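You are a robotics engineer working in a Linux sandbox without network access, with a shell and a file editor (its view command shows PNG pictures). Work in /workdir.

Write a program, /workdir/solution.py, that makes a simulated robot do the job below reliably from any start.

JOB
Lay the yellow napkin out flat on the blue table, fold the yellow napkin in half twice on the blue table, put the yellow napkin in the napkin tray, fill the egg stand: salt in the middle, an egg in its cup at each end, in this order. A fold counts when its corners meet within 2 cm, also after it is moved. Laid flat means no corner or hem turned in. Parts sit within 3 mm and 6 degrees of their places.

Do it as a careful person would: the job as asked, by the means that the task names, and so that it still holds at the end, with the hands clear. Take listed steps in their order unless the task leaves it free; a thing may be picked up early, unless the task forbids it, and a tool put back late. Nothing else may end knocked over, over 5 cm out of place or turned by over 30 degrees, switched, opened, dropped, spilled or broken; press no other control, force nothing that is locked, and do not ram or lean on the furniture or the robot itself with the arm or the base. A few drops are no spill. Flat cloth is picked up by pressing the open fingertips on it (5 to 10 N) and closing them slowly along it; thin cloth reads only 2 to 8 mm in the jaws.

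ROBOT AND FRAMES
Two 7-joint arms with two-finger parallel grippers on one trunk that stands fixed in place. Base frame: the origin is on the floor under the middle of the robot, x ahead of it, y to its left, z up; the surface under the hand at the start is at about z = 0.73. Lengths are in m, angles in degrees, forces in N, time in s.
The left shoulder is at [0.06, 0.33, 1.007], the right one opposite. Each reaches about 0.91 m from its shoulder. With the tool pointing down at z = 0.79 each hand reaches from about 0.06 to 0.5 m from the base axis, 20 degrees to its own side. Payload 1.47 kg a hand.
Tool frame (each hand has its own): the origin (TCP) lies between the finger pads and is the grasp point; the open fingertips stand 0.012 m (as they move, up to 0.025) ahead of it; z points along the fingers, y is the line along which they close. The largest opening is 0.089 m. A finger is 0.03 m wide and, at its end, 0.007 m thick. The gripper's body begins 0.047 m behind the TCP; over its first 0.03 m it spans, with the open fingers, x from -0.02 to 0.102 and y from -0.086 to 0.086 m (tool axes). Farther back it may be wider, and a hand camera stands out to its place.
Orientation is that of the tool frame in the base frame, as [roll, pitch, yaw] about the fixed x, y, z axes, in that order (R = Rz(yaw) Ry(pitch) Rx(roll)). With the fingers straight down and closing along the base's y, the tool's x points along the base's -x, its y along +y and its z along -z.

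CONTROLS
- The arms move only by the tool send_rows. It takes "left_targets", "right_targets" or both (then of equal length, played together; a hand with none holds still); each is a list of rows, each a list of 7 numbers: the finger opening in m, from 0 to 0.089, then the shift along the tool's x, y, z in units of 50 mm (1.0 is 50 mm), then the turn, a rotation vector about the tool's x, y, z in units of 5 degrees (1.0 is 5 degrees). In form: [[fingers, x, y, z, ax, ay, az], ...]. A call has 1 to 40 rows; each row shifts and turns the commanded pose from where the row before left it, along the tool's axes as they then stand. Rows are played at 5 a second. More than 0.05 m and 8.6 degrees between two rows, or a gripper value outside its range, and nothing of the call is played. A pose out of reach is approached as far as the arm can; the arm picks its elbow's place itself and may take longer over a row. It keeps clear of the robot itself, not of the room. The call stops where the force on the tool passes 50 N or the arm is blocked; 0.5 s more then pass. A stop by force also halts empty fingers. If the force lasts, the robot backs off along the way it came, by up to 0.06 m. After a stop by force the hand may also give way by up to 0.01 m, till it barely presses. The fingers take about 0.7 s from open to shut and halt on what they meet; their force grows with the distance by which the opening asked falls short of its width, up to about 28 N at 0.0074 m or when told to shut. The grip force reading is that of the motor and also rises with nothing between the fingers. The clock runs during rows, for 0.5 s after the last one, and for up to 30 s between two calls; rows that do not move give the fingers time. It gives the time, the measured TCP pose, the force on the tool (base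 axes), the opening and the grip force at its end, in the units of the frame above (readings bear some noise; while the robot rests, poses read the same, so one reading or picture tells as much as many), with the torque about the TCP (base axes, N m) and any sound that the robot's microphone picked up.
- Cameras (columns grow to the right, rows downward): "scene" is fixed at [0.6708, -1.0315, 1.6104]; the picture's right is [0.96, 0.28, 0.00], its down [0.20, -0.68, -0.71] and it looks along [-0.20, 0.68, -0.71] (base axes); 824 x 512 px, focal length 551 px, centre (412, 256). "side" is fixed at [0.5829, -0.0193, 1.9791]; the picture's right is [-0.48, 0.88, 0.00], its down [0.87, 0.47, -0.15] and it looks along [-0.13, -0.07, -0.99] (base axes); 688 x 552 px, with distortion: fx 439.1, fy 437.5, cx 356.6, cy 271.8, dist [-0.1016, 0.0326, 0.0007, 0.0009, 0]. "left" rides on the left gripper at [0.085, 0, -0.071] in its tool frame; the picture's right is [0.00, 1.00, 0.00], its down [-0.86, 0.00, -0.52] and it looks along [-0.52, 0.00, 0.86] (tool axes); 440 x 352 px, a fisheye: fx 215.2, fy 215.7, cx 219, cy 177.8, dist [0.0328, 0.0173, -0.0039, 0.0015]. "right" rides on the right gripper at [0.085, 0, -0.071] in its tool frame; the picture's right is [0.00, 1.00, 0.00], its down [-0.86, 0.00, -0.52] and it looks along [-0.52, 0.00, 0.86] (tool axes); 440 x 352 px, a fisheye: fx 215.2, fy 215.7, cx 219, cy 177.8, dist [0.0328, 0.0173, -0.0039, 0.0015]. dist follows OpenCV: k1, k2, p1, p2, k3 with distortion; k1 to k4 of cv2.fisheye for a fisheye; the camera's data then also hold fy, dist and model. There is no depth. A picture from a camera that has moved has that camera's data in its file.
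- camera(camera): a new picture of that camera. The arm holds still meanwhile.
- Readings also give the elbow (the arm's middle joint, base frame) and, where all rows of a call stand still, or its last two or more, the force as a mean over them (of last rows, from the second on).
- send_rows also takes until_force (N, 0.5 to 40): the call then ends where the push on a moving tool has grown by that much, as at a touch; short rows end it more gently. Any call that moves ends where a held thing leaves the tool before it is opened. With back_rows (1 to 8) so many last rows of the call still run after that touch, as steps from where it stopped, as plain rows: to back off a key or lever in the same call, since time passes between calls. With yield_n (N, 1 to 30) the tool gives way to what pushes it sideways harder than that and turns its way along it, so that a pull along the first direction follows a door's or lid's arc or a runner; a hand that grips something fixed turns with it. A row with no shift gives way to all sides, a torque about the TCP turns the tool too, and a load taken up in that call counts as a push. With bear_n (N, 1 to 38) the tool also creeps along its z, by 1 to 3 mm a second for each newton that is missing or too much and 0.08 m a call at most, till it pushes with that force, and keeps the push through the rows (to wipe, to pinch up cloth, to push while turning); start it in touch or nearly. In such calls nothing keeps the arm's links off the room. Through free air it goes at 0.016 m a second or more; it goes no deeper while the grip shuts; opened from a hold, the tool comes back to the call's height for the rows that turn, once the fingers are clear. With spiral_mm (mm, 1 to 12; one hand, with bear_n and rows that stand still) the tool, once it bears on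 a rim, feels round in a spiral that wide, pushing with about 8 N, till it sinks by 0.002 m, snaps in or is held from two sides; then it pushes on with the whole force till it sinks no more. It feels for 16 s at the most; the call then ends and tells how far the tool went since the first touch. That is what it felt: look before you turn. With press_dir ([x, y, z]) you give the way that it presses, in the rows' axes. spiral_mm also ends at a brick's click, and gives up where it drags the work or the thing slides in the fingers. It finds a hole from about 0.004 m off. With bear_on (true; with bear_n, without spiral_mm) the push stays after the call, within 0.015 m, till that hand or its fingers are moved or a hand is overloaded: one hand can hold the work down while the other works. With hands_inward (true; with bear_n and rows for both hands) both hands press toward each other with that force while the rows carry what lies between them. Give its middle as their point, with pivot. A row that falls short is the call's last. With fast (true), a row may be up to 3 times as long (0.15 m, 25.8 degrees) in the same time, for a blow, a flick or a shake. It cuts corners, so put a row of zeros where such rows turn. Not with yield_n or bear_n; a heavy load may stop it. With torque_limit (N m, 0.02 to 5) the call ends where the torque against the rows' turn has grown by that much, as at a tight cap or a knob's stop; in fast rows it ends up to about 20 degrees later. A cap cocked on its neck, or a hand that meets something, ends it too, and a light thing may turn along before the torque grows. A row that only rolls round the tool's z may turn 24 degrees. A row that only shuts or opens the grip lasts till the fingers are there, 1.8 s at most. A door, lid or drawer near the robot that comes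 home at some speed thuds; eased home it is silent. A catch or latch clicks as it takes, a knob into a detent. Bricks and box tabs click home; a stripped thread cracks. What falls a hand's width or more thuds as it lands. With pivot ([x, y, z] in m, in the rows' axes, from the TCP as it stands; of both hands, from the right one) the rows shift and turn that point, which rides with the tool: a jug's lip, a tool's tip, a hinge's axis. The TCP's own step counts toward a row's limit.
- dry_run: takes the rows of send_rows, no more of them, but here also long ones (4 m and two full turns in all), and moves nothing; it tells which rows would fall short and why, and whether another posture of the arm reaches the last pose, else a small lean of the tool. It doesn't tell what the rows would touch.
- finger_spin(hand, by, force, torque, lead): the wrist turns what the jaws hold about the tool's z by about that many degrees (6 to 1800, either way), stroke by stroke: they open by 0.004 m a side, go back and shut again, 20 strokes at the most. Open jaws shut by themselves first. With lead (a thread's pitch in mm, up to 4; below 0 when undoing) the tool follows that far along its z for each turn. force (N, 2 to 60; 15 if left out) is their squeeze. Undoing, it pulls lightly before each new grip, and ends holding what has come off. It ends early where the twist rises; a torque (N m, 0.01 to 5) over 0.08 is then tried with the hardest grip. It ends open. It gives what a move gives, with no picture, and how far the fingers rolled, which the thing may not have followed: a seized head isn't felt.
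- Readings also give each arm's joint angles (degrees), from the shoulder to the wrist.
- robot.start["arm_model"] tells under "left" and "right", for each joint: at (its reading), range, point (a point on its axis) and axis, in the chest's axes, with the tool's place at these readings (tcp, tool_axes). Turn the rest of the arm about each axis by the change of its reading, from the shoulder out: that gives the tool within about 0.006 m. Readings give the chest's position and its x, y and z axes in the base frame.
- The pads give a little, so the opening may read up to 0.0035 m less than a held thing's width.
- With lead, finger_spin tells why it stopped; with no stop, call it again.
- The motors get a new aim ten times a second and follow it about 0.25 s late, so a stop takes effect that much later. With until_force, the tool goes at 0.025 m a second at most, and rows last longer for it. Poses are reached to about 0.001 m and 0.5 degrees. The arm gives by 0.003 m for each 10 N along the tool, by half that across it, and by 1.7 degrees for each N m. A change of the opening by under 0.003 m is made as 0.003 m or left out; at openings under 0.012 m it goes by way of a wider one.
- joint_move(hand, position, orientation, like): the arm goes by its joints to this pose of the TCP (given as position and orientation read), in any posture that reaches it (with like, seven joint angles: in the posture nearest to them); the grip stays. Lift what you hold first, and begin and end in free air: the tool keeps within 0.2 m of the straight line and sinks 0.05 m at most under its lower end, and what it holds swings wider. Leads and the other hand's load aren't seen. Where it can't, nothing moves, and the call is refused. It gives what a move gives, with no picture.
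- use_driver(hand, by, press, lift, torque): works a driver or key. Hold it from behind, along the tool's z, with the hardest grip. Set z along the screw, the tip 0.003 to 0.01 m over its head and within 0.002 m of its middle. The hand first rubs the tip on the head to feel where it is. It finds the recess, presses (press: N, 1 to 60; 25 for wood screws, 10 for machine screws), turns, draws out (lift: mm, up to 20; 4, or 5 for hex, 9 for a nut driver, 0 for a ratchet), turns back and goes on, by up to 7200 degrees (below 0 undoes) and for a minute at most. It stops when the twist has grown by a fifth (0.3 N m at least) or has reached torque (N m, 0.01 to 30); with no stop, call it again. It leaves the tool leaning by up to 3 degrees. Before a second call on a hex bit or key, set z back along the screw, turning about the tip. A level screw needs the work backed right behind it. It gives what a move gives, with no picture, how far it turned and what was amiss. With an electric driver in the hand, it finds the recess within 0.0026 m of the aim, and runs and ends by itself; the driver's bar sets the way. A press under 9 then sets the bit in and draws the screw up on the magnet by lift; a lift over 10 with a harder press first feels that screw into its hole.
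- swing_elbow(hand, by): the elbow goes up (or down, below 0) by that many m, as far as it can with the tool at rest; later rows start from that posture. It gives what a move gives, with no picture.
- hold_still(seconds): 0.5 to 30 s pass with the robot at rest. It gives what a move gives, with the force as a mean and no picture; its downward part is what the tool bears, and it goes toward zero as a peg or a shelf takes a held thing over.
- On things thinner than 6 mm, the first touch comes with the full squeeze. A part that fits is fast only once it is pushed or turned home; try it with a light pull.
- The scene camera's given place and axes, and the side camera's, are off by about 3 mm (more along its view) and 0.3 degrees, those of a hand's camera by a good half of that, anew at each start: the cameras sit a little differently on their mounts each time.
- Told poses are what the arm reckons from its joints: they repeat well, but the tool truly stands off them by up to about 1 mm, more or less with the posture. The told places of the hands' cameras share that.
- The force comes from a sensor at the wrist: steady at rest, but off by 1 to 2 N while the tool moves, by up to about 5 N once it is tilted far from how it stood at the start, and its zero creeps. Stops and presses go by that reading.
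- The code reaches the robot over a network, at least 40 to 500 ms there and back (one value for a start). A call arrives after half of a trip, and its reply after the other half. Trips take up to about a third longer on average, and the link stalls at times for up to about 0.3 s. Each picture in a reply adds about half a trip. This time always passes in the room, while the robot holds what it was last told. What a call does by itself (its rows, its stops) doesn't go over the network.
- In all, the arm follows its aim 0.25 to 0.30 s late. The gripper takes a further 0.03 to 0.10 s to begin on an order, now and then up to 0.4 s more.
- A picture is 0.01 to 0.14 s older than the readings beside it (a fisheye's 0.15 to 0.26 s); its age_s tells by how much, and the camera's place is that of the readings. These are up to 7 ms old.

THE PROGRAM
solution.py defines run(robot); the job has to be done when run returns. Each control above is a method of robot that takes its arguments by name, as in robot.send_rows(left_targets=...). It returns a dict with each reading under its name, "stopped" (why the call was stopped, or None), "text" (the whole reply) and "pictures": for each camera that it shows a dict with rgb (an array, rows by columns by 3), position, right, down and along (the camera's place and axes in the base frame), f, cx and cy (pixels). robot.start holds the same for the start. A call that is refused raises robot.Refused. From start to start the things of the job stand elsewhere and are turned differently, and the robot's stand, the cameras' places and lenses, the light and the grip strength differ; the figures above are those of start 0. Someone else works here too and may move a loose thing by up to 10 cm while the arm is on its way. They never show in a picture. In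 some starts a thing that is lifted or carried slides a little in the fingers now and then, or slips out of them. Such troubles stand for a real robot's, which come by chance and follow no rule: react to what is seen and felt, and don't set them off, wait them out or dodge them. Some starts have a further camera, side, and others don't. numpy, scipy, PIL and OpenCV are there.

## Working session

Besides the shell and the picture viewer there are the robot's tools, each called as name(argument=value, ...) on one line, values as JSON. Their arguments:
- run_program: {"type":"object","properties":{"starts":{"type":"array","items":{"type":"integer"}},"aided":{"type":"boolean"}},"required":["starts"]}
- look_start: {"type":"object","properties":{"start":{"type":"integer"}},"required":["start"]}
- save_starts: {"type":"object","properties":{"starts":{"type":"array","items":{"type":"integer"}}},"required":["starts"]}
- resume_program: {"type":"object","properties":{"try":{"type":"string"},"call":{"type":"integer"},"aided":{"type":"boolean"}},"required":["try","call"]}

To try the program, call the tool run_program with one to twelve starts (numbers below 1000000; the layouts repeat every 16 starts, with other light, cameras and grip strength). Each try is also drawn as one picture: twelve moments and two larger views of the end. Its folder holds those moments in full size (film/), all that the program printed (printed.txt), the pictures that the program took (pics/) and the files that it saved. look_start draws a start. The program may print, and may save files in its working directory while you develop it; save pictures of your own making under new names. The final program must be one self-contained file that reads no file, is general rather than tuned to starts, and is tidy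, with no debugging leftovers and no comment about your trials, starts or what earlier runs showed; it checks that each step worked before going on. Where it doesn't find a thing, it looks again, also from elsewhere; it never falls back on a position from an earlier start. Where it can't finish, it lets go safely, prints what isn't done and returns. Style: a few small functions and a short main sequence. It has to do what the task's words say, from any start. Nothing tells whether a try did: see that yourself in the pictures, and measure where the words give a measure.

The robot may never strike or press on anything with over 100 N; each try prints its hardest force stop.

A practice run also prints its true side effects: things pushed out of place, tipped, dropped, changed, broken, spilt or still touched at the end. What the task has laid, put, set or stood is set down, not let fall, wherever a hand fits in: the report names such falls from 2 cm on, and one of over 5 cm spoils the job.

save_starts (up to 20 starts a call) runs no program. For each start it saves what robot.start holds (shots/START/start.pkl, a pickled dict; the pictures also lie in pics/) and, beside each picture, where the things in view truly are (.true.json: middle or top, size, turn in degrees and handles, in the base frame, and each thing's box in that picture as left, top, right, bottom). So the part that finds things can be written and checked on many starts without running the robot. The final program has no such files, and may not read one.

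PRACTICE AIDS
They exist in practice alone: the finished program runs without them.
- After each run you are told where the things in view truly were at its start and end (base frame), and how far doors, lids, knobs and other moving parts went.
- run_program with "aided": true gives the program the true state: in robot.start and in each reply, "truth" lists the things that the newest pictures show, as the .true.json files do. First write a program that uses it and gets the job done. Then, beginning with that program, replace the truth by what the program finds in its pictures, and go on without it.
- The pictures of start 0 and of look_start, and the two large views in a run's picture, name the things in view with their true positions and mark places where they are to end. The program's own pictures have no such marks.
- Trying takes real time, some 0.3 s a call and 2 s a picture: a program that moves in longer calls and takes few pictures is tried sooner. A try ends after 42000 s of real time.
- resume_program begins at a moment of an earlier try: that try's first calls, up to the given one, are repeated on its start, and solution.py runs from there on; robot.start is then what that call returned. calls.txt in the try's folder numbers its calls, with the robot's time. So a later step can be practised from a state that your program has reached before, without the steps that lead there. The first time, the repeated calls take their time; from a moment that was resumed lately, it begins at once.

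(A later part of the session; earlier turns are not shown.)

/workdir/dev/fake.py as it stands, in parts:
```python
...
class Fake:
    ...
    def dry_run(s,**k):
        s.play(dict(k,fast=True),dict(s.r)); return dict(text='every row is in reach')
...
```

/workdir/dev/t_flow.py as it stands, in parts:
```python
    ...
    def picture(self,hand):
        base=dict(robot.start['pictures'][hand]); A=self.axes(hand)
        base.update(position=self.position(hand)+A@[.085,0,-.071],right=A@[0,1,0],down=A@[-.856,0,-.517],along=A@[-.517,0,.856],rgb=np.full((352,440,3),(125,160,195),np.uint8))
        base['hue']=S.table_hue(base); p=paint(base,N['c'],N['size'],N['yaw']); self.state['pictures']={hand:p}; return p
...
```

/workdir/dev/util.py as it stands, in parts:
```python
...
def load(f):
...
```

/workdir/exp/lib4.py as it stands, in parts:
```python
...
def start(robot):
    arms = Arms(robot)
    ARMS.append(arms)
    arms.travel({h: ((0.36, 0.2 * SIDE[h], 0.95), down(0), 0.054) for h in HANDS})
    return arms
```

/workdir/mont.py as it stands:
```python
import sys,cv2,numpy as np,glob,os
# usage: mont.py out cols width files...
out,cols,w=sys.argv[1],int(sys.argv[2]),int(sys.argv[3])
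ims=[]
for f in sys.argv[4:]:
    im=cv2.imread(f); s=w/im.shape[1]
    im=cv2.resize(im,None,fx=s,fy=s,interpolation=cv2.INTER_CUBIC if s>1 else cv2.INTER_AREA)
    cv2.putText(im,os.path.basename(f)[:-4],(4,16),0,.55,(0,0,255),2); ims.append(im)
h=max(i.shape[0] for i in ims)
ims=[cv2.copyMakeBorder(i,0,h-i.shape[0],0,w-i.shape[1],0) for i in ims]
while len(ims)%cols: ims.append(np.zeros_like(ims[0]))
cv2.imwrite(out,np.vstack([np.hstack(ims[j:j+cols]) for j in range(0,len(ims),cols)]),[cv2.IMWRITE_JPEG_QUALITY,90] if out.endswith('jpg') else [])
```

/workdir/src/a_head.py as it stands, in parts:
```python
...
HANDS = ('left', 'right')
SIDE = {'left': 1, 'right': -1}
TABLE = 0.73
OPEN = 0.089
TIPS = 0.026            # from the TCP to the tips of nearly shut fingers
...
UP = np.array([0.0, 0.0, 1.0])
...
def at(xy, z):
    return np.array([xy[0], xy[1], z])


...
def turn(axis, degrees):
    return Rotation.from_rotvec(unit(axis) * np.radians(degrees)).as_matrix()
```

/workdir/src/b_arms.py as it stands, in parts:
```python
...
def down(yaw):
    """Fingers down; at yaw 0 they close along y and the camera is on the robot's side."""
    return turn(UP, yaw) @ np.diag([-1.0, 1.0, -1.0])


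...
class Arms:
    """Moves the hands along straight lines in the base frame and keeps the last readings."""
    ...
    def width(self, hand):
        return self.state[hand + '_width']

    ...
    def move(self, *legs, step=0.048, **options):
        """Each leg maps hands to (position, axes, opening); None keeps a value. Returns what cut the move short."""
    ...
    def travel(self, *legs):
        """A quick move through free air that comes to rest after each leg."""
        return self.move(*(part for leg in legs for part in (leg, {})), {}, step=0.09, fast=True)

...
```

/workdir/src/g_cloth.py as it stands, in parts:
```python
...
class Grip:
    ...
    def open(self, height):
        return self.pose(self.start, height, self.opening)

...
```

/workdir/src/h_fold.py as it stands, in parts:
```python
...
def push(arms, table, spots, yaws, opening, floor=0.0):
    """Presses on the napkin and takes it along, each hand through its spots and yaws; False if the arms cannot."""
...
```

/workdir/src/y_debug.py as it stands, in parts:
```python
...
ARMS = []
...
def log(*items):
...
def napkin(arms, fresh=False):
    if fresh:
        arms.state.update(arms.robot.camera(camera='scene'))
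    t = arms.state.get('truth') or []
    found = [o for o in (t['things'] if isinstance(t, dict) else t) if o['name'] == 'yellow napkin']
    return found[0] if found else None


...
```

View /workdir/v/m.jpg

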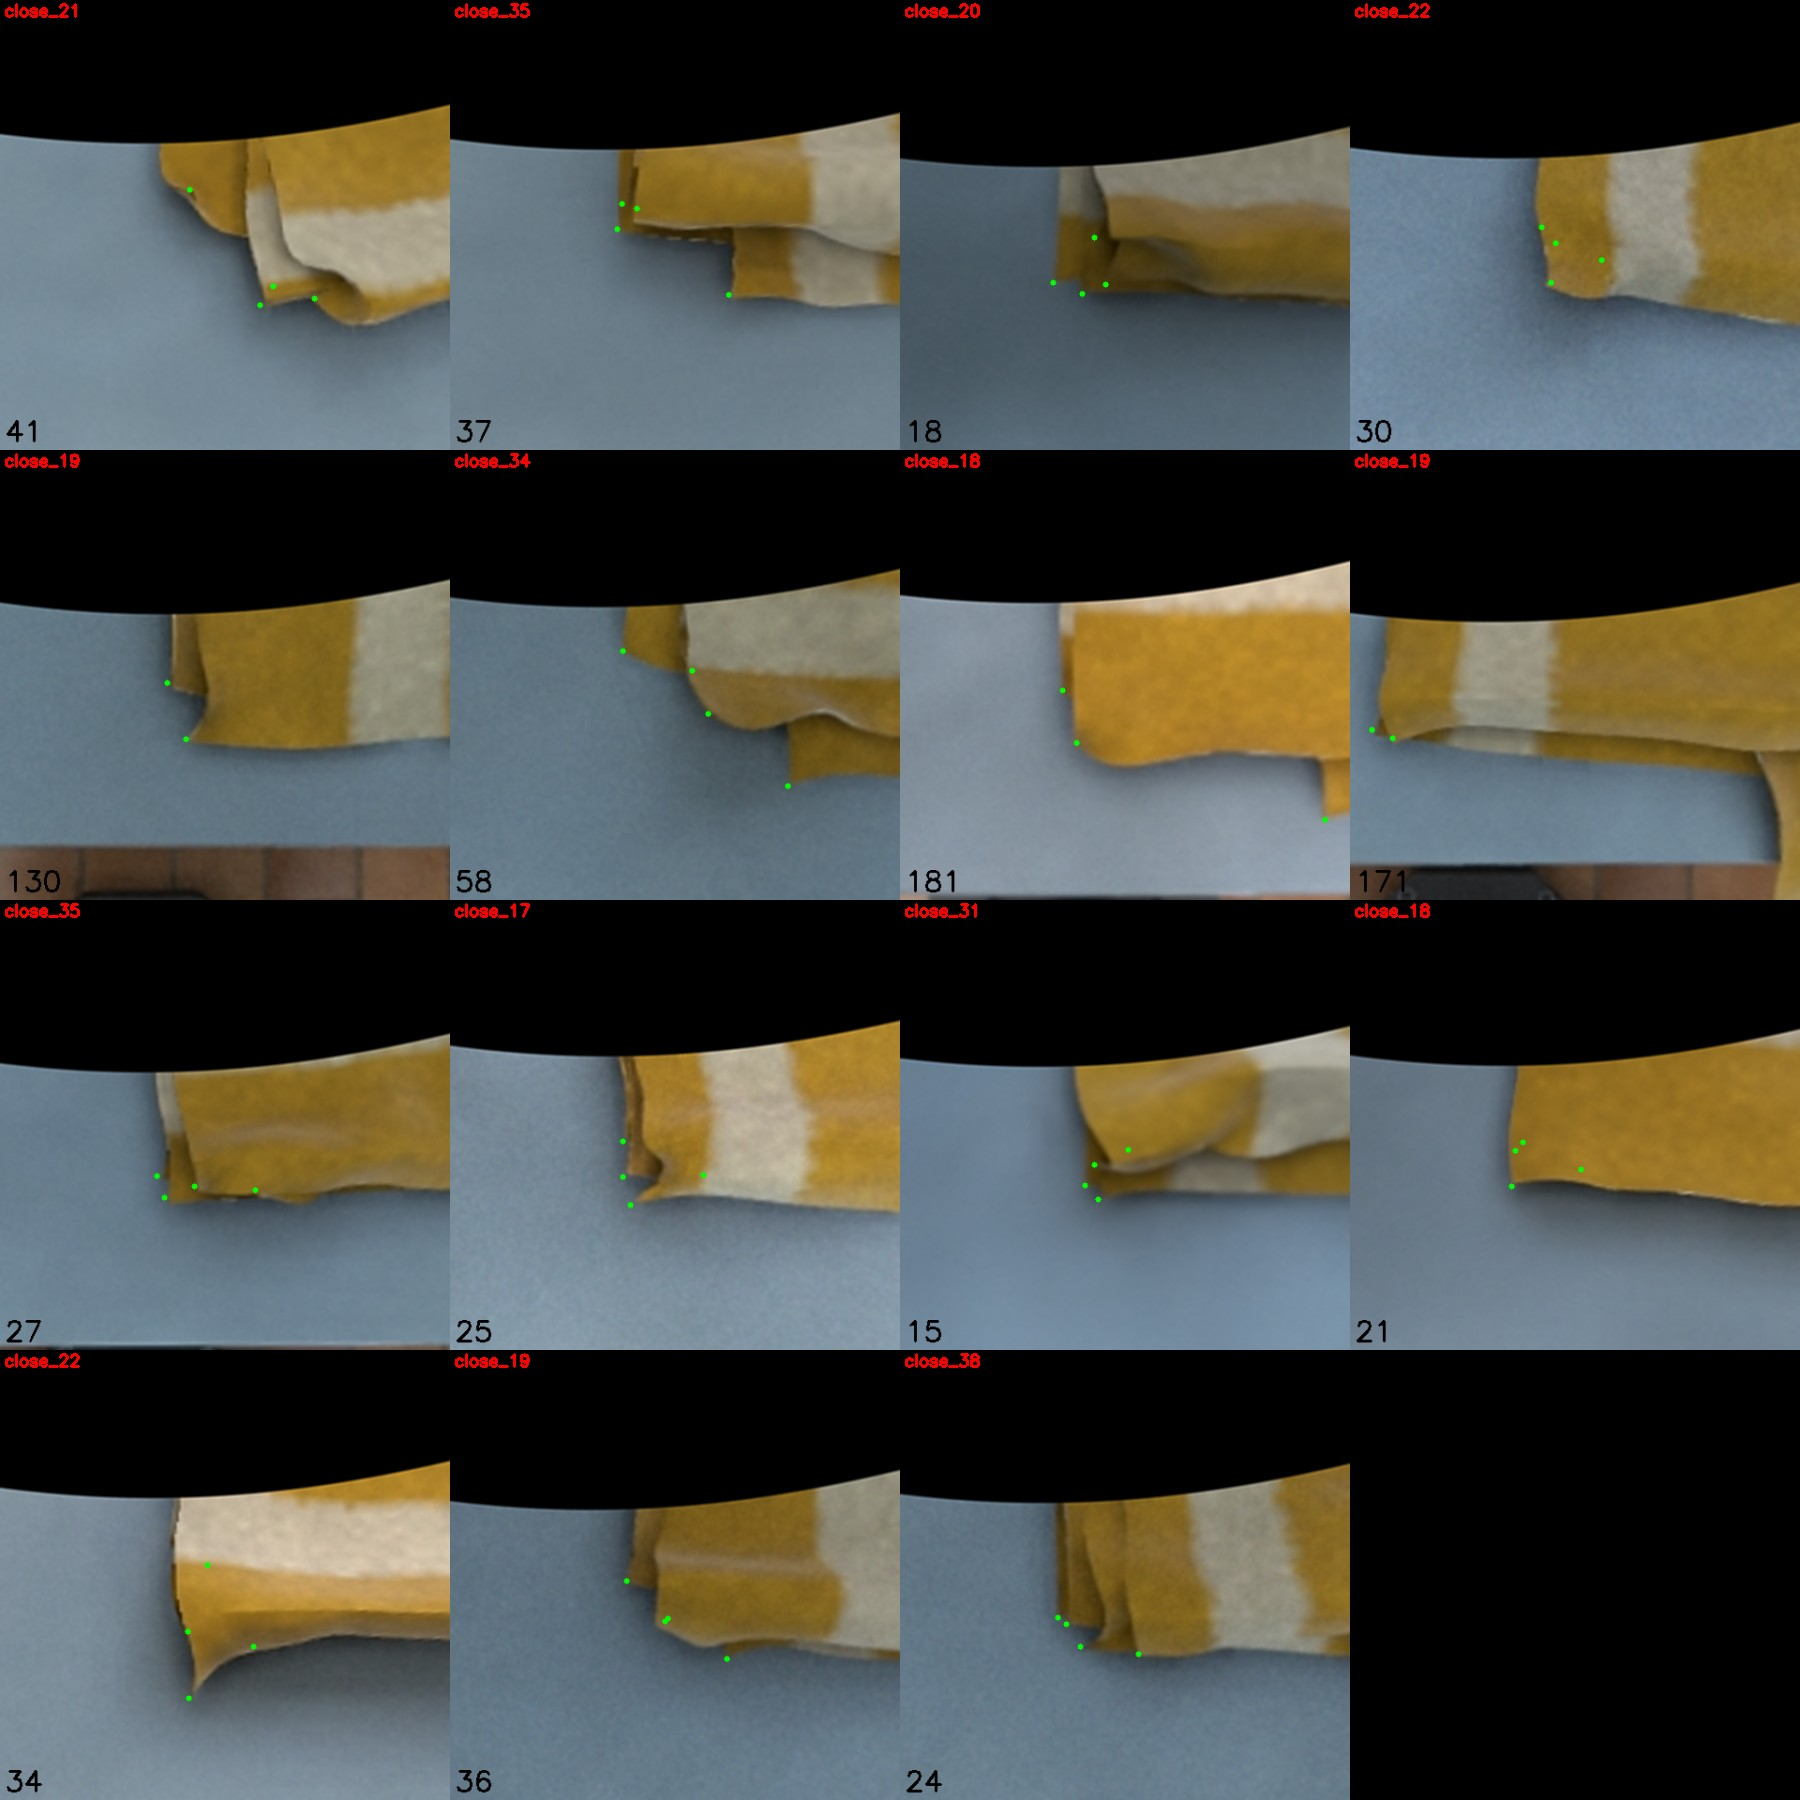

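```bash
cd /workdir; for k in 75 73 70 74 79 65; do ls runs/040_start$k/ | grep "peek\|shot.*left" | tr '\n' ' '; echo; done; grep -h "hung\|look\|TRUTH before\|released" runs/040_start75/log.txt runs/040_start73/log.txt | cut -c1-220
```

```text
peek_09_lift.png peek_14_lift.png shot_10_lookleft.png shot_15_lookleft.png 
peek_08_lift.png peek_13_lift.png shot_09_lookleft.png shot_14_lookleft.png 
peek_10_lift.png peek_15_lift.png peek_26_lift.png peek_31_lift.png shot_11_lookleft.png shot_16_lookleft.png shot_27_lookleft.png shot_32_lookleft.png 
peek_08_lift.png peek_13_lift.png peek_22_lift.png peek_27_lift.png shot_09_lookleft.png shot_14_lookleft.png shot_23_lookleft.png shot_28_lookleft.png 
peek_09_lift.png peek_15_lift.png peek_29_lift.png peek_34_lift.png shot_10_lookleft.png shot_16_lookleft.png shot_30_lookleft.png shot_35_lookleft.png 
peek_11_lift.png peek_16_lift.png shot_12_lookleft.png shot_17_lookleft.png 
 199.6 TRUTH before apart 460 own=[[0.397, -0.22, 0.731], [0.395, 0.113, 0.731], [0.72, 0.107, 0.731], [0.704, -0.218, 0.74]] top=0.746 open=0.96
 212.6 TRUTH hung apart 452 own=[[0.326, -0.221, 1.047], [0.325, 0.111, 1.046], [0.327, 0.111, 0.741], [0.337, -0.216, 0.742]] top=1.06 open=0.08
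 218.2 TRUTH look apart 351 own=[[0.482, -0.221, 0.798], [0.48, 0.111, 0.796], [0.422, 0.118, 0.731], [0.414, -0.213, 0.731]] top=0.81 open=0.51
 224.3 TRUTH released apart 334 own=[[0.412, -0.21, 0.731], [0.42, 0.121, 0.733], [0.417, 0.12, 0.731], [0.414, -0.213, 0.731]] top=0.744 open=0.5
 247.8 TRUTH before apart 332 own=[[0.389, 0.009, 0.732], [0.717, 0.035, 0.733], [0.715, 0.039, 0.731], [0.386, 0.009, 0.731]] top=0.744 open=0.5
 260.5 TRUTH hung apart 335 own=[[0.324, 0.025, 1.068], [0.319, 0.022, 0.733], [0.302, 0.025, 0.734], [0.325, 0.015, 1.041]] top=1.069 open=0.05
 266.1 TRUTH look apart 101 own=[[0.481, 0.024, 0.823], [0.429, 0.043, 0.739], [0.431, 0.042, 0.739], [0.482, 0.015, 0.797]] top=0.824 open=0.25
 272.1 TRUTH released apart 21 own=[[0.419, 0.046, 0.737], [0.429, 0.045, 0.732], [0.431, 0.043, 0.733], [0.424, 0.027, 0.731]] top=0.748 open=0.26
 184.8 TRUTH before apart 448 own=[[0.667, 0.086, 0.752], [0.352, 0.094, 0.731], [0.343, -0.223, 0.742], [0.659, -0.23, 0.742]] top=0.752 open=0.95
 199.2 TRUTH hung apart 455 own=[[0.265, 0.106, 0.747], [0.26, 0.092, 1.045], [0.28, -0.226, 1.058], [0.299, -0.212, 0.746]] top=1.062 open=0.1
 205.2 TRUTH look apart 344 own=[[0.365, 0.109, 0.731], [0.432, 0.105, 0.795], [0.456, -0.213, 0.809], [0.393, -0.211, 0.731]] top=0.814 open=0.5
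 212.1 TRUTH released apart 328 own=[[0.365, 0.109, 0.731], [0.366, 0.104, 0.732], [0.382, -0.218, 0.746], [0.392, -0.212, 0.731]] top=0.747 open=0.49
 239.2 TRUTH before apart 328 own=[[0.664, 0.041, 0.731], [0.658, 0.039, 0.732], [0.34, -0.009, 0.745], [0.346, -0.02, 0.731]] top=0.746 open=0.49
 253.7 TRUTH hung apart 304 own=[[0.261, 0.01, 0.729], [0.273, 0.022, 0.746], [0.282, 0.018, 1.032], [0.282, 0.0, 1.021]] top=1.061 open=0.05
 259.2 TRUTH look apart 84 own=[[0.374, 0.019, 0.746], [0.383, 0.02, 0.743], [0.431, 0.023, 0.808], [0.431, 0.004, 0.797]] top=0.84 open=0.24
 266.0 TRUTH released apart 25 own=[[0.374, 0.021, 0.744], [0.383, 0.021, 0.742], [0.367, 0.019, 0.74], [0.375, -0.001, 0.733]] top=0.753 open=0.26
```

```bash
cd /workdir
cat x.sh; cat exp/lib4.py; ls exp; ls runs/040_start75/film | head -20; grep -h PATCH runs/040_start*/log.txt runs/037_start*/log.txt | cut -c1-110; python3 -c "
import pickle;d=pickle.load(open('shots/0/start.pkl','rb'));print(d['arm_model'])"
```

```text
cat src/[a-y]_*.py "$@" > solution.py; python3 -c "import solution"


def tilted(site, inward, yaw, bite, opening, drop, height=0.0):
    """Inner finger's face a bite inside the site, the outer tip lower than the inner by drop."""
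    axes = turn(at(normal(inward), 0), -np.degrees(np.arctan2(drop, opening + 0.007))) @ down(yaw)
    y = axes[:, 1] * np.sign(axes[:2, 1] @ inward)
    return at(site + bite * inward, TABLE + height) - TIPS * axes[:, 2] - y * opening / 2, axes, opening


def snap(arms, tag, film):
    for h in HANDS:
        im = cv2.resize(arms.picture(h)['rgb'][130:270, 130:310, ::-1], None, fx=2.5, fy=2.5, interpolation=cv2.INTER_CUBIC)
        cv2.putText(im, f"{tag} w={arms.width(h) * 1000:.1f}", (5, 340), 0, .8, (0, 255, 0), 2)
        film[h].append(im)
    cv2.imwrite('stages.png', np.vstack([np.hstack(film[h]) for h in HANDS]))


def loads(arms, P):
    out = []
    for h in HANDS:
        f, t = np.array(arms.state[h + '_force']), np.array(arms.state[h + '_torque'])
        inward = at(P[h]['inward'], 0)
        lever = -(t - np.cross(TIPS * arms.axes(h)[:, 2], f)) @ np.cross(UP, inward) / max(f[2], 0.5)
        tip = arms.position(h) + TIPS * arms.axes(h)[:, 2]
        out.append(f"{h[0]} fz={f[2]:.1f} fin={f @ inward:.1f} at={lever * 1000:.0f} half={arms.width(h) * 500 + 3.5:.0f} z={(tip[2] - TABLE) * 1000:.1f}")
    log('LOAD', *out)


def corners_mm(arms, tag):
    n = napkin(arms, True)
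    log(tag, np.round((np.array(n['own_corners']) - [0, 0, TABLE]) * 1000).astype(int).tolist())


def trial(arms, P, force=10, stages=(0.66, 0.33, 0.0), pace=0.005):
    film = {h: [] for h in HANDS}
    pose = lambda h, share, height=0.0: tilted(P[h]['site'], P[h]['inward'], P[h]['yaw'], P[h]['bite'], share * (P[h]['bite'] + P[h]['margin']), P[h]['drop'] * min(1, share * 4), height)
    arms.travel({h: pose(h, 1, 0.10) for h in HANDS})
    arms.move({h: pose(h, 1, 0.02) for h in HANDS}, {**{h: pose(h, 1, 0.005) for h in HANDS}, 'step': 0.009})
    corners_mm(arms, 'before')
    arms.move({'rows': 6, **{h: () for h in HANDS}}, bear_n=force)
    loads(arms, P)
    snap(arms, 'down', film)
    last = 1.0
    for share in stages:
        count = max(1, round((last - share) * max(P[h]['bite'] + P[h]['margin'] for h in HANDS) / pace))
        base = {h: arms.position(h) - pose(h, last)[0] for h in HANDS}
        arms.move(*({h: (pose(h, s)[0] + base[h] * UP, *pose(h, s)[1:]) for h in HANDS} for s in np.linspace(last, share, count + 1)[1:]), bear_n=force)
        last = share
        loads(arms, P)
        corners_mm(arms, f'{share}')
        snap(arms, f'{share}', film)
    arms.move({h: (arms.position(h) + at(P[h]['inward'] * 0.02, 0.045),) for h in HANDS}, step=0.012)
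    corners_mm(arms, 'lifted')
    log('tips', [np.round((arms.position(h) + TIPS * arms.axes(h)[:, 2] - UP * TABLE) * 1000).tolist() for h in HANDS], [arms.width(h) for h in HANDS])
    snap(arms, 'up', film)


def ends(left, right):
    P = {'left': dict(site=np.array([0.333, 0.143]), inward=np.array([0, -1.0]), yaw=0, bite=0.046, margin=0.008, drop=0.0),
         'right': dict(site=np.array([0.335, -0.192]), inward=np.array([0, 1.0]), yaw=0, bite=0.046, margin=0.008, drop=0.0)}
    P['left'].update(left), P['right'].update(right)
    return P


def start(robot):
    arms = Arms(robot)
    ARMS.append(arms)
    arms.travel({h: ((0.36, 0.2 * SIDE[h], 0.95), down(0), 0.054) for h in HANDS})
    return arms
base.py
e1.py
e15.py
e18.py
e2.py
e21.py
e22.py
e24.py
e25.py
e26.py
e27.py
e28.py
e30.py
e31.py
e32.py
e33.py
e36.py
e38.py
e39.py
f_cloth_old.py
lib2.py
lib3.py
lib4.py
00_0s.png
01_42s.png
02_79s.png
03_127s.png
04_178s.png
05_219s.png
06_248s.png
07_298s.png
08_334s.png
09_368s.png
10_376s.png
11_380s.png
   3.4 PATCH [0.459, -0.189] 0 front 0.274 tray [0.4282, -0.5357] 5.960 Hem(insets=(0.022, 0.016), bite=0.05, 
   3.6 PATCH [0.551, -0.135] 0 front 0.366 tray [0.5584, -0.4978] 14.774 Hem(insets=(0.022, 0.016), bite=0.05,
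   3.7 PATCH [0.505, -0.067] 0 front 0.320 tray [0.6012, -0.3872] -0.823 Hem(insets=(0.022, 0.016), bite=0.05,
   3.8 PATCH [0.503, -0.181] 0 front 0.318 tray [0.6048, -0.5144] 85.501 Hem(insets=(0.022, 0.016), bite=0.029
   3.5 PATCH [0.599, -0.107] 0 front 0.414 tray [0.7119, -0.4208] 14.489 Hem(insets=(0.022, 0.016), bite=0.029
   3.9 PATCH [0.499, -0.043] -12 front 0.274 tray [0.4553, -0.3649] 62.546 Hem(insets=(0.022, 0.016), bite=0.0
   3.8 PATCH [0.577, -0.098] -8 front 0.362 tray [0.5573, -0.4074] 77.148 Hem(insets=(0.022, 0.016), bite=0.02
   3.6 PATCH [0.505, -0.059] 0 front 0.320 tray [0.5717, -0.3676] 1.081 Hem(insets=(0.022, 0.016), bite=0.05, 
   4.1 PATCH [0.553, -0.185] 0 front 0.368 tray [0.6297, -0.5044] -4.419 Hem(insets=(0.022, 0.016), bite=0.05,
   3.5 PATCH [0.551, -0.058] 0 front 0.366 tray [0.5808, -0.404] 2.129 Hem(insets=(0.022, 0.016), bite=0.029, 
   4.1 PATCH [0.555, -0.034] 0 front 0.370 tray [0.6287, -0.4045] 24.259 Hem(insets=(0.022, 0.016), bite=0.05,
   3.8 PATCH [0.549, -0.115] 0 front 0.364 tray [0.6538, -0.475] 55.788 Hem(insets=(0.022, 0.016), bite=0.05, 
   4.0 PATCH [0.459, -0.19] 0 front 0.274 tray [0.4308, -0.5378] 5.788 {'height': 0.018, 'lean': 0, 'inset': 0
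   3.4 PATCH [0.549, -0.14] 0 front 0.364 tray [0.5616, -0.4981] 14.821 {'height': 0.018, 'lean': 0, 'inset': 
   4.2 PATCH [0.505, -0.067] 0 front 0.320 tray [0.6038, -0.3857] -0.532 {'height': 0.005, 'lean': 40, 'inset'
   3.5 PATCH [0.505, -0.178] 0 front 0.320 tray [0.6068, -0.5187] 85.647 {'height': 0.005, 'lean': 0, 'inset':
   3.7 PATCH [0.599, -0.104] 0 front 0.414 tray [0.7139, -0.4231] 14.097 {'height': 0.018, 'lean': 40, 'inset'
   3.1 PATCH [0.489, -0.042] -12 front 0.274 tray [0.4492, -0.3653] 62.747 {'height': 0.018, 'lean': 0, 'inset
   4.0 PATCH [0.571, -0.095] -8 front 0.366 tray [0.5634, -0.406] 77.318 {'height': 0.018, 'lean': 0, 'inset':
   4.5 PATCH [0.551, -0.124] 0 front 0.366 tray [0.6793, -0.4821] 62.943 {'height': 0.018, 'lean': 0, 'inset':
   4.0 PATCH [0.505, -0.062] 0 front 0.320 tray [0.574, -0.3654] 0.949 {'height': 0.005, 'lean': 0, 'inset': 0
   3.9 PATCH [0.551, -0.18] 0 front 0.366 tray [0.6293, -0.5059] 85.485 {'height': 0.005, 'lean': 0, 'inset': 
   3.5 PATCH [0.549, -0.029] 0 front 0.364 tray [0.6446, -0.3967] 23.777 {'height': 0.005, 'lean': 40, 'inset'
   3.7 PATCH [0.551, -0.119] 0 front 0.366 tray [0.6554, -0.4765] 55.725 {'height': 0.018, 'lean': 40, 'inset'
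{'left': {'at': [32.68, -8.58, 7.55, 109.67, 1.13, 78.89, -140.11], 'range': [[-175.0, 175.0], [-116.0, 118.0], [-175.0, 175.0], [-3.0, 181.0], [-175.0, 175.0], [-95.0, 178.0], [-175.0, 175.0]], 'point': [[0.06, 0.33, 0.0], [0.06, 0.33, 0.0], [0.0232, 0.3536, 0.2897], [0.0628, 0.32, 0.2975], [0.331, 0.0936, 0.3072], [0.331, 0.0936, 0.3072], [0.3892, 0.0449, 0.2101]], 'axis': [[0.0, 0.0, -1.0], [0.5399, 0.8417, 0.0], [0.1256, -0.0805, -0.9888], [0.6446, 0.7643, 0.0196], [-0.7524, 0.6296, 0.1936], [0.6418, 0.7669, 0.0002], [0.0006, -0.0008, 1.0]], 'slides': [False, False, False, False, False, False, False], 'tcp': [0.3892, 0.045, 0.0603], 'tool_axes': [[-1.0, 0.0006, 0.0006], [0.0006, 1.0, 0.0008], [-0.0006, 0.0008, -1.0]]}, 'right': {'at': [58.19, -42.79, -32.82, 127.27, -21.63, 90.51, -147.43], 'range': [[-175.0, 175.0], [-116.0, 118.0], [-175.0, 175.0], [-3.0, 181.0], [-175.0, 175.0], [-95.0, 178.0], [-175.0, 175.0]], 'point': [[0.06, -0.33, 0.0], [0.06, -0.33, 0.0], [-0.0449, -0.4991, 0.215], [-0.0037, -0.4866, 0.245], [0.2995, -0.3263, 0.3204], [0.2995, -0.3263, 0.3204], [0.3636, -0.2853, 0.2235]], 'axis': [[0.0, 0.0, 1.0], [-0.8498, 0.5271, 0.0], [-0.3581, -0.5773, 0.7339], [-0.5045, 0.781, 0.3682], [0.8421, 0.5393, 0.0099], [-0.5393, 0.8421, -0.0005], [0.0011, 0.0001, -1.0]], 'slides': [False, False, False, False, False, False, False], 'tcp': [0.3638, -0.2853, 0.0737], 'tool_axes': [[-1.0, -0.0012, -0.0011], [-0.0012, 1.0, 0.0001], [0.0011, 0.0001, -1.0]]}}
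```

```bash
cd /workdir; python3 mont.py v/m.jpg 2 824 shots/0/pics/000_scene.png shots/5/pics/000_scene.png shots/9/pics/000_scene.png shots/2/pics/000_scene.png
```

```text
(no output)
```

View /workdir/v/m.jpg

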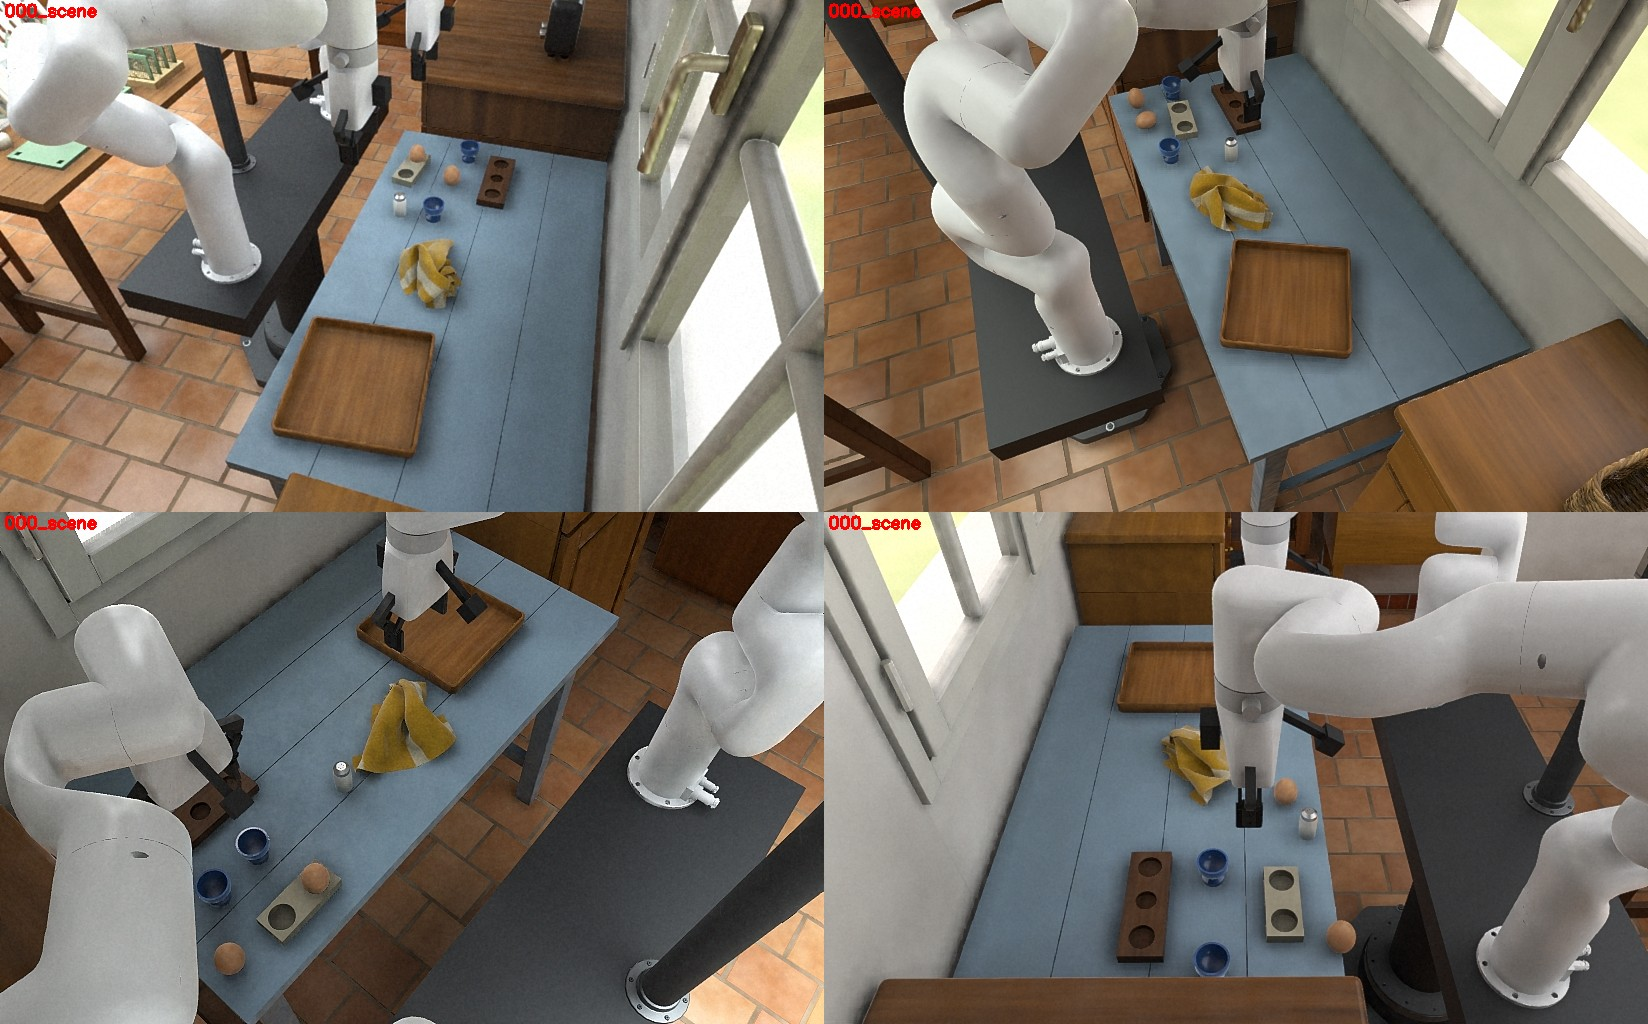

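```bash
cd /workdir; cat > exp/e41.py <<'E'


def sideways(hand, pitch, roll, yaw):
    return turn((0, 1, 0), -roll) @ turn((1, 0, 0), -SIDE[hand] * (90 - pitch)) @ down(yaw)


def run(robot):
    arms = Arms(robot)
    ARMS.append(arms)
    for yaw in (0, 180):
        arms.travel({h: ((0.36, 0.2 * SIDE[h] - 0.05, 0.97), down(yaw * SIDE[h]), 0.04) for h in HANDS})
        arms.travel({h: ((0.34, 0.2 * SIDE[h] - 0.05, 0.92), sideways(h, 55, 0, yaw), 0.04) for h in HANDS})
        log('joints', *(np.round(arms.state[h + '_joint angles']).astype(int) for h in HANDS))
        for hand, ys in (('left', (0.13, -0.1)), ('right', (-0.35, -0.2, -0.1))):
            for front, y in itertools.product((0.27, 0.37), ys):
                row = ''
                for pitch in (15, 30, 45):
                    for roll, z in ((0, 0.70), (35, 0.70), (-45, 1.04)):
                        axes = sideways(hand, pitch, roll, yaw)
                        p = np.array([front - 0.02, y, z]) - TIPS * axes[:, 2]
                        rows, _ = arms.rows([{hand: (at(p, 0.9), sideways(hand, 45, 0, yaw))}, {hand: (p, axes)}], 0.09, 22)
                        text = robot.dry_run(**{hand + '_targets': rows[hand]})['text']
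                        row += '.' if 'fall short' not in text else 'X'
                        if 'fall short' in text:
                            log(yaw, hand, front, y, pitch, roll, text)
                    row += ' '
                print(yaw, hand, front, y, row)
E
sh x.sh exp/e41.py
```

```text
(no output)
```

run_program(starts=[5], aided=true)

```text
start 5: the program ran to its end; ended at 40 s after 184 calls; force stops 0; side effects: none; picture: runs/041_start5/film.png
truly, at the start (base frame, m): yellow napkin middle [0.441, -0.096, 0.751], its own corners [[0.516, -0.093, 0.731], [0.486, -0.186, 0.731], [0.426, -0.164, 0.731], [0.433, 0.031, 0.731]], 21% lying open; blue table top [0.551, -0.115, 0.73], turned -90.0 degrees; tray top [0.452, -0.367, 0.736], turned -117.0 degrees; egg cup middle [0.428, 0.334, 0.753], turned -98.0 degrees; boiled egg middle [0.327, 0.326, 0.758], turned 25.0 degrees; egg cup middle [0.352, 0.102, 0.753], turned 173.0 degrees; boiled egg middle [0.328, 0.242, 0.75], turned -71.0 degrees; salt shaker middle [0.49, 0.053, 0.76], turned 147.0 degrees; pulp egg holder middle [0.419, 0.221, 0.74], turned -97.0 degrees; egg stand middle [0.565, 0.22, 0.74], turned -90.0 degrees; napkin tray middle [0.452, -0.367, 0.744], turned -117.0 degrees
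truly, at the end (base frame, m): yellow napkin middle [0.441, -0.096, 0.751], its own corners [[0.516, -0.093, 0.731], [0.486, -0.186, 0.731], [0.426, -0.164, 0.731], [0.433, 0.031, 0.731]], 21% lying open; blue table top [0.551, -0.115, 0.73], turned -90.0 degrees; tray top [0.452, -0.367, 0.736], turned -117.0 degrees; egg cup middle [0.428, 0.334, 0.753], turned -98.0 degrees; boiled egg middle [0.327, 0.326, 0.758], turned 25.0 degrees; egg cup middle [0.352, 0.102, 0.753], turned 173.0 degrees; boiled egg middle [0.328, 0.242, 0.75], turned -71.0 degrees; salt shaker middle [0.49, 0.053, 0.76], turned 147.0 degrees; pulp egg holder middle [0.419, 0.221, 0.74], turned -97.0 degrees; napkin tray middle [0.452, -0.367, 0.744], turned -117.0 degrees; egg stand middle [0.565, 0.22, 0.74], turned -90.0 degrees
0 left 0.27 0.13 XX. XX. .X. 
0 left 0.27 -0.1 XX. XX. .X. 
0 left 0.37 0.13 ... ... ... 
0 left 0.37 -0.1 ... ... ... 
0 right 0.27 -0.35 XX. XX. .X. 
0 right 0.27 -0.2 XX. XX. .X. 
0 right 0.27 -0.1 XX. XX. .X. 
0 right 0.37 -0.35 X.. ... .X. 
0 right 0.37 -0.2 X.. ... ... 
0 right 0.37 -0.1 ... ... ... 
180 left 0.27 0.13 .X. .X. .X. 
180 left 0.27 -0.1 ... .X. .X. 
180 left 0.37 0.13 ... ... ... 
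180 left 0.37 -0.1 ... ... ... 
180 right 0.27 -0.35 ... .X. .X. 
180 right 0.27 -0.2 ... .X. .X. 
180 right 0.27 -0.1 XX. XX. .X. 
180 right 0.37 -0.35 ... ... ... 
180 right 0.37 -0.2 ... ... ... 
180 right 0.37 -0.1 ... ... ...
```

```bash
cd /workdir; cut -c1-230 runs/041_start5/log.txt | grep -v " 0 left 0.270\| 0 right 0.270 -0.[12]" | head -40
```

```text
   3.4 joints [67, -50, -55, 162, -10, 39, -154] [46, -50, -53, 160, -4, 53, -173]
   3.4 0 right 0.270 -0.350 15 0 right hand would fall short: row 4, 5 (row 4: the arm would meet the robot's body; short by 0.012 m and 2.0 degrees; no clear posture reaches the last pose from here; it does with the tool turned b
   3.4 0 right 0.270 -0.350 15 35 right hand would fall short: row 19 (row 19: the arm would meet the robot's body; short by 0.006 m and 10.0 degrees; no clear posture reaches the last pose from here; it does with the tool turned 
   3.4 0 right 0.270 -0.350 30 0 right hand would fall short: row 5 (row 5: the arm would meet the robot's body; short by 0.047 m and 3.0 degrees; no clear posture reaches the last pose from here; it does with the tool turned by [
   3.4 0 right 0.270 -0.350 30 35 right hand would fall short: row 18, 19 (row 18: the arm would meet the robot's body; short by 0.006 m and 11.0 degrees; no clear posture reaches the last pose from here; it does with the tool tur
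   3.4 0 right 0.270 -0.350 45 35 right hand would fall short: row 4, 5 (row 4: joint 2, 7 at its end (1 is at the shoulder); short by 0.063 m and 12.0 degrees; no clear posture reaches the last pose from here)
   3.4 0 right 0.370 -0.350 15 0 right hand would fall short: row 5 (row 5: joint 2, 7 at its end (1 is at the shoulder); short by 0.049 m and 8.0 degrees; another posture of the arm reaches the last pose)
   3.4 0 right 0.370 -0.350 45 35 right hand would fall short: row 4, 5 (row 4: joint 2, 7 at its end (1 is at the shoulder); short by 0.029 m and 6.0 degrees; another posture of the arm reaches the last pose)
   3.4 0 right 0.370 -0.200 15 0 right hand would fall short: row 4 (row 4: joint 2, 7 at its end (1 is at the shoulder); short by 0.008 m and 1.0 degrees; another posture of the arm reaches the last pose)
  23.7 joints [35, -33, -20, 160, 33, 45, -5] [10, -33, -17, 158, 30, 60, -21]
  23.7 180 left 0.270 0.130 15 35 left hand would fall short: row 3, 4, 5 (row 3: the arm would meet the robot's body; short by 0.041 m and 10.0 degrees; another posture of the arm reaches the last pose)
  23.7 180 left 0.270 0.130 30 35 left hand would fall short: row 3, 4, 5 (row 3: the arm would meet the robot's body; short by 0.045 m and 9.0 degrees; no clear posture reaches the last pose from here; it does with the tool turne
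  23.7 180 left 0.270 0.130 45 35 left hand would fall short: row 3, 4, 5 (row 3: joint 2, 4 at its end (1 is at the shoulder); short by 0.046 m and 9.0 degrees; no clear posture reaches the last pose from here; it does with the t
  23.7 180 left 0.270 -0.100 30 35 left hand would fall short: row 6 (row 6: the arm would meet the robot's body; short by 0.011 m and 2.0 degrees; no clear posture reaches the last pose from here; it does with the tool turned by 
  23.7 180 left 0.270 -0.100 45 35 left hand would fall short: row 6 (row 6: the arm would meet the robot's body; short by 0.022 m and 4.0 degrees; no clear posture reaches the last pose from here; it does with the tool turned by 
  23.7 180 right 0.270 -0.350 30 35 right hand would fall short: row 5 (row 5: the arm would meet the robot's body; short by 0.011 m and 2.0 degrees; no clear posture reaches the last pose from here; it does with the tool turned b
  23.7 180 right 0.270 -0.350 45 35 right hand would fall short: row 5 (row 5: the arm would meet the robot's body; short by 0.012 m and 2.0 degrees; no clear posture reaches the last pose from here; it does with the tool turned b
  23.7 180 right 0.270 -0.200 30 35 right hand would fall short: row 4, 5 (row 4: the arm would meet the robot's body; short by 0.041 m and 8.0 degrees; no clear posture reaches the last pose from here; it does with the tool turne
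  23.7 180 right 0.270 -0.200 45 35 right hand would fall short: row 3, 4, 5 (row 3: joint 2, 4 at its end (1 is at the shoulder); short by 0.026 m and 5.0 degrees; no clear posture reaches the last pose from here; it does with th
  23.7 180 right 0.270 -0.100 15 0 right hand would fall short: row 5 (row 5: the arm would meet the robot's body; short by 0.042 m and 6.0 degrees; another posture of the arm reaches the last pose)
  23.7 180 right 0.270 -0.100 15 35 right hand would fall short: row 3, 4, 5 (row 3: the arm would meet the robot's body; short by 0.009 m and 2.0 degrees; another posture of the arm reaches the last pose)
  23.7 180 right 0.270 -0.100 30 0 right hand would fall short: row 5 (row 5: the arm would meet the robot's body; short by 0.03 m and 2.0 degrees; another posture of the arm reaches the last pose)
  23.7 180 right 0.270 -0.100 30 35 right hand would fall short: row 3, 4, 5 (row 3: the arm would meet the robot's body; short by 0.053 m and 10.0 degrees; no clear posture reaches the last pose from here; it does with the tool t
  23.7 180 right 0.270 -0.100 45 35 right hand would fall short: row 3, 4, 5 (row 3: the arm would meet the robot's body; short by 0.051 m and 10.0 degrees; no clear posture reaches the last pose from here; it does with the tool t
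```

```bash
cd /workdir; cat > exp/lib5.py <<'E'


class Bare:
    front = 0.27

    def leeway(self, points, skip=()):
        return 1.0


def sideways(hand, pitch, roll=0, swing=0, yaw=0):
    return turn(UP, SIDE[hand] * swing) @ turn((0, 1, 0), -roll) @ turn((1, 0, 0), -SIDE[hand] * (90 - pitch)) @ down(yaw)


def lower_tip(tip, axes, opening):
    upward = axes[:, 1] * np.sign(axes[2, 1])
    return np.asarray(tip) - (TIPS - 0.014 * (opening / OPEN) ** 3) * axes[:, 2] + upward * opening / 2, axes, opening


def corners_mm(arms, tag):
    n = napkin(arms, True)
    c = np.array(n['own_corners'])
    log(tag, np.round((c - [0, 0, TABLE]) * 1000).astype(int).tolist(), [round(arms.width(h) * 1000, 1) for h in HANDS], *(np.round(arms.state[h + '_force'], 1) for h in HANDS))
    return c


FILM = {h: [] for h in HANDS}


def snap(arms, tag):
    for h in HANDS:
        im = cv2.resize(arms.picture(h)['rgb'][110:290, 120:320, ::-1], None, fx=2, fy=2, interpolation=cv2.INTER_CUBIC)
        cv2.putText(im, f"{tag} w={arms.width(h) * 1000:.1f}", (5, 350), 0, .8, (0, 255, 0), 2)
        FILM[h].append(im)
    cv2.imwrite('stages.png', np.vstack([np.hstack(FILM[h]) for h in HANDS]))
    return corners_mm(arms, tag)
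E
cat > exp/e42.py <<'E'


def run(robot):
    arms = Arms(robot)
    ARMS.append(arms)
    table = Bare()
    c = corners_mm(arms, 'start')
    share = np.linspace(0, 1, 7)[:, None]
    spots = {'left': np.array([0.41, 0.10]) + share * (-0.083, 0), 'right': np.array([0.42, -0.15]) + share * (-0.098, 0)}
    log(push(arms, table, spots, {h: np.full(7, 180 * SIDE[h]) for h in HANDS}, 0.012))
    c = corners_mm(arms, 'slid')
    y = {'left': np.sort(c[:, 1])[2:].min(), 'right': np.sort(c[:, 1])[:2].max()}
    x = 0.27 - 0.019

    def pose(inside, z, opening, dx=0.0, pitch=42):
        return {h: lower_tip((x + dx, y[h] - SIDE[h] * inside, TABLE + z), sideways(h, pitch, 0, 6), opening) for h in HANDS}
    arms.travel(pose(-0.02, 0.10, 0.06))
    arms.move(pose(-0.02, 0.03, 0.06))
    snap(arms, 'above')
    arms.move(pose(-0.015, -0.04, 0.06), step=0.02)
    arms.move(pose(0.022, -0.04, 0.06), step=0.02)
    snap(arms, 'under')
    arms.move(pose(0.022, 0.0, 0.06), step=0.012)
    snap(arms, 'raised')
    arms.move({**pose(0.022, 0.002, 0.0), 'rows': 5}, {'rows': 1})
    snap(arms, 'shut')
    arms.move(pose(0.022, 0.09, 0.0, 0.07), step=0.03)
    snap(arms, 'lifted')
    arms.move(pose(0.022, 0.012, 0.0, 0.075), step=0.02)
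    arms.move({**pose(0.022, 0.012, 0.02, 0.075), 'rows': 2}, {**pose(-0.015, 0.012, 0.02, 0.075), 'step': 0.012}, pose(-0.03, 0.06, 0.02, 0.075))
    snap(arms, 'released')
E
sh x.sh exp/lib5.py exp/e42.py
```

```text
(no output)
```

resume_program(try="037_start53", call=152, aided=true)

```text
start 53: the program ran to its end; ended at 253 s after 37 calls; force stops 0; side effects: none; picture: runs/042_start53/film.png
truly, at the start (base frame, m): yellow napkin middle [0.441, -0.096, 0.751], its own corners [[0.516, -0.093, 0.731], [0.486, -0.186, 0.731], [0.426, -0.164, 0.731], [0.433, 0.031, 0.731]], 21% lying open; blue table top [0.551, -0.115, 0.73], turned -90.0 degrees; tray top [0.452, -0.367, 0.736], turned -117.0 degrees; egg cup middle [0.428, 0.334, 0.753], turned -98.0 degrees; boiled egg middle [0.327, 0.326, 0.758], turned 25.0 degrees; egg cup middle [0.352, 0.102, 0.753], turned 173.0 degrees; boiled egg middle [0.328, 0.242, 0.75], turned -71.0 degrees; salt shaker middle [0.49, 0.053, 0.76], turned 147.0 degrees; pulp egg holder middle [0.419, 0.221, 0.74], turned -97.0 degrees; egg stand middle [0.565, 0.22, 0.74], turned -90.0 degrees; napkin tray middle [0.452, -0.367, 0.744], turned -117.0 degrees
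truly, at the end (base frame, m): yellow napkin middle [0.307, -0.024, 0.727], its own corners [[0.257, -0.184, 0.68], [0.26, -0.181, 0.691], [0.255, 0.144, 0.705], [0.245, 0.134, 0.696]], 41% lying open; blue table top [0.551, -0.115, 0.73], turned -90.0 degrees; tray top [0.452, -0.367, 0.736], turned -117.0 degrees; egg cup middle [0.428, 0.334, 0.753], turned -98.0 degrees; boiled egg middle [0.327, 0.326, 0.758], turned 25.0 degrees; egg cup middle [0.665, 0.187, 0.753], turned 173.0 degrees; boiled egg middle [0.328, 0.242, 0.75], turned -71.0 degrees; salt shaker middle [0.664, 0.277, 0.76], turned 147.0 degrees; pulp egg holder middle [0.419, 0.221, 0.74], turned -97.0 degrees; napkin tray middle [0.452, -0.367, 0.744], turned -117.0 degrees; egg stand middle [0.565, 0.22, 0.74], turned -90.0 degrees
truly, parts that move: terrace window handle turns from 0 (shut) to 90 (open) degrees: 0 at the start, 0 to 0 on the way, 0 at the end; radio tuning knob turns from 0 (shut) to 270 (open) degrees: 0 at the start, 0 to 0 on the way, 0 at the end; radio volume knob turns from 0 (shut) to 270 (open) degrees: 0 at the start, 0 to 0 on the way, 0 at the end; coaster drawer slides from 0 (shut) to 328 (open) mm: 0 at the start, 0 to 0 on the way, 0 at the end
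```

```bash
cd /workdir; cut -c1-220 runs/042*/log.txt
```

```text
 224.5 start [[314, -191, 5], [320, -189, 1], [318, 141, 3], [306, 132, 11]] [88.9, 88.5] [-0.5, -0.8, -0.1] [0.1, 0.0, 0.1]
 236.0 TRUTH slid apart 329 own=[[0.257, -0.184, 0.68], [0.26, -0.181, 0.691], [0.255, 0.144, 0.705], [0.245, 0.134, 0.696]] top=0.745 open=0.41
 236.0 True
 236.0 slid [[257, -184, -50], [260, -181, -39], [255, 144, -25], [245, 134, -34]] [12.1, 12.5] [-0.4, -0.4, 0.2] [-0.2, -0.2, 0.0]
 242.5 SHORT {'left': [0.004, -0.002, 0.07], 'right': [-0.0, 0.0, 0.035]} ["left hand out of reach, approached as far as the arm can: row 1 (row 1: the arm would meet the robot's body; short by 0.035 m and 3.0 degrees)"]
 242.5 above [[257, -184, -50], [260, -181, -39], [255, 144, -25], [245, 134, -34]] [60.1, 59.7] [-0.2, -0.4, 0.3] [0.5, 0.7, 0.0]
 243.8 SHORT {'left': [0.004, 0.003, 0.14], 'right': [0.001, -0.004, 0.091]} ["left hand out of reach, approached as far as the arm can: row 1 (row 1: the arm would meet the robot's body; short by 0.018 m and 1.0 degrees
 245.3 SHORT {'left': [0.003, 0.025, 0.087], 'right': [0.0, -0.031, 0.069]} ["right hand out of reach, approached as far as the arm can: row 3 (row 3: the arm would meet the robot's body; short by 0.012 m and 0.0 degrees
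 245.3 under [[257, -184, -50], [260, -181, -39], [255, 144, -25], [245, 134, -34]] [60.1, 59.7] [-0.1, -0.5, 0.4] [0.7, 0.4, -0.1]
 246.6 SHORT {'left': [0.002, 0.02, 0.038], 'right': [0.0, -0.031, 0.029]} ["right hand out of reach, approached as far as the arm can: row 1 (row 1: the arm would meet the robot's body; short by 0.008 m and 0.0 degrees)
 246.6 raised [[257, -184, -50], [260, -181, -39], [255, 144, -25], [245, 134, -34]] [60.1, 59.7] [0.0, -0.1, 0.1] [0.6, 0.1, 0.3]
 248.5 SHORT {'left': [0.003, -0.002, 0.044], 'right': [0.003, -0.007, 0.047]} ["right hand out of reach, approached as far as the arm can: row 1 (row 1: the arm would meet the robot's body; short by 0.009 m and 0.0 degr
 248.5 shut [[257, -184, -50], [260, -181, -39], [255, 144, -25], [245, 134, -34]] [48.0, 47.6] [0.1, -0.5, 0.4] [0.5, 0.4, 0.3]
 250.2 STOP stopped in row 3 (left hand): the arm was blocked
 250.2 lifted [[257, -184, -50], [260, -181, -39], [255, 144, -25], [245, 134, -34]] [0.0, 0.0] [0.6, 0.2, -0.4] [0.7, 0.3, -0.2]
 251.6 STOP stopped in row 2 (left hand): the arm was blocked
 252.5 STOP stopped in row 2 (left hand): the arm was blocked
 252.5 released [[257, -184, -50], [260, -181, -39], [255, 144, -25], [245, 134, -34]] [19.9, 19.9] [1.5, 0.3, 0.0] [1.2, 1.0, -0.3]
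```

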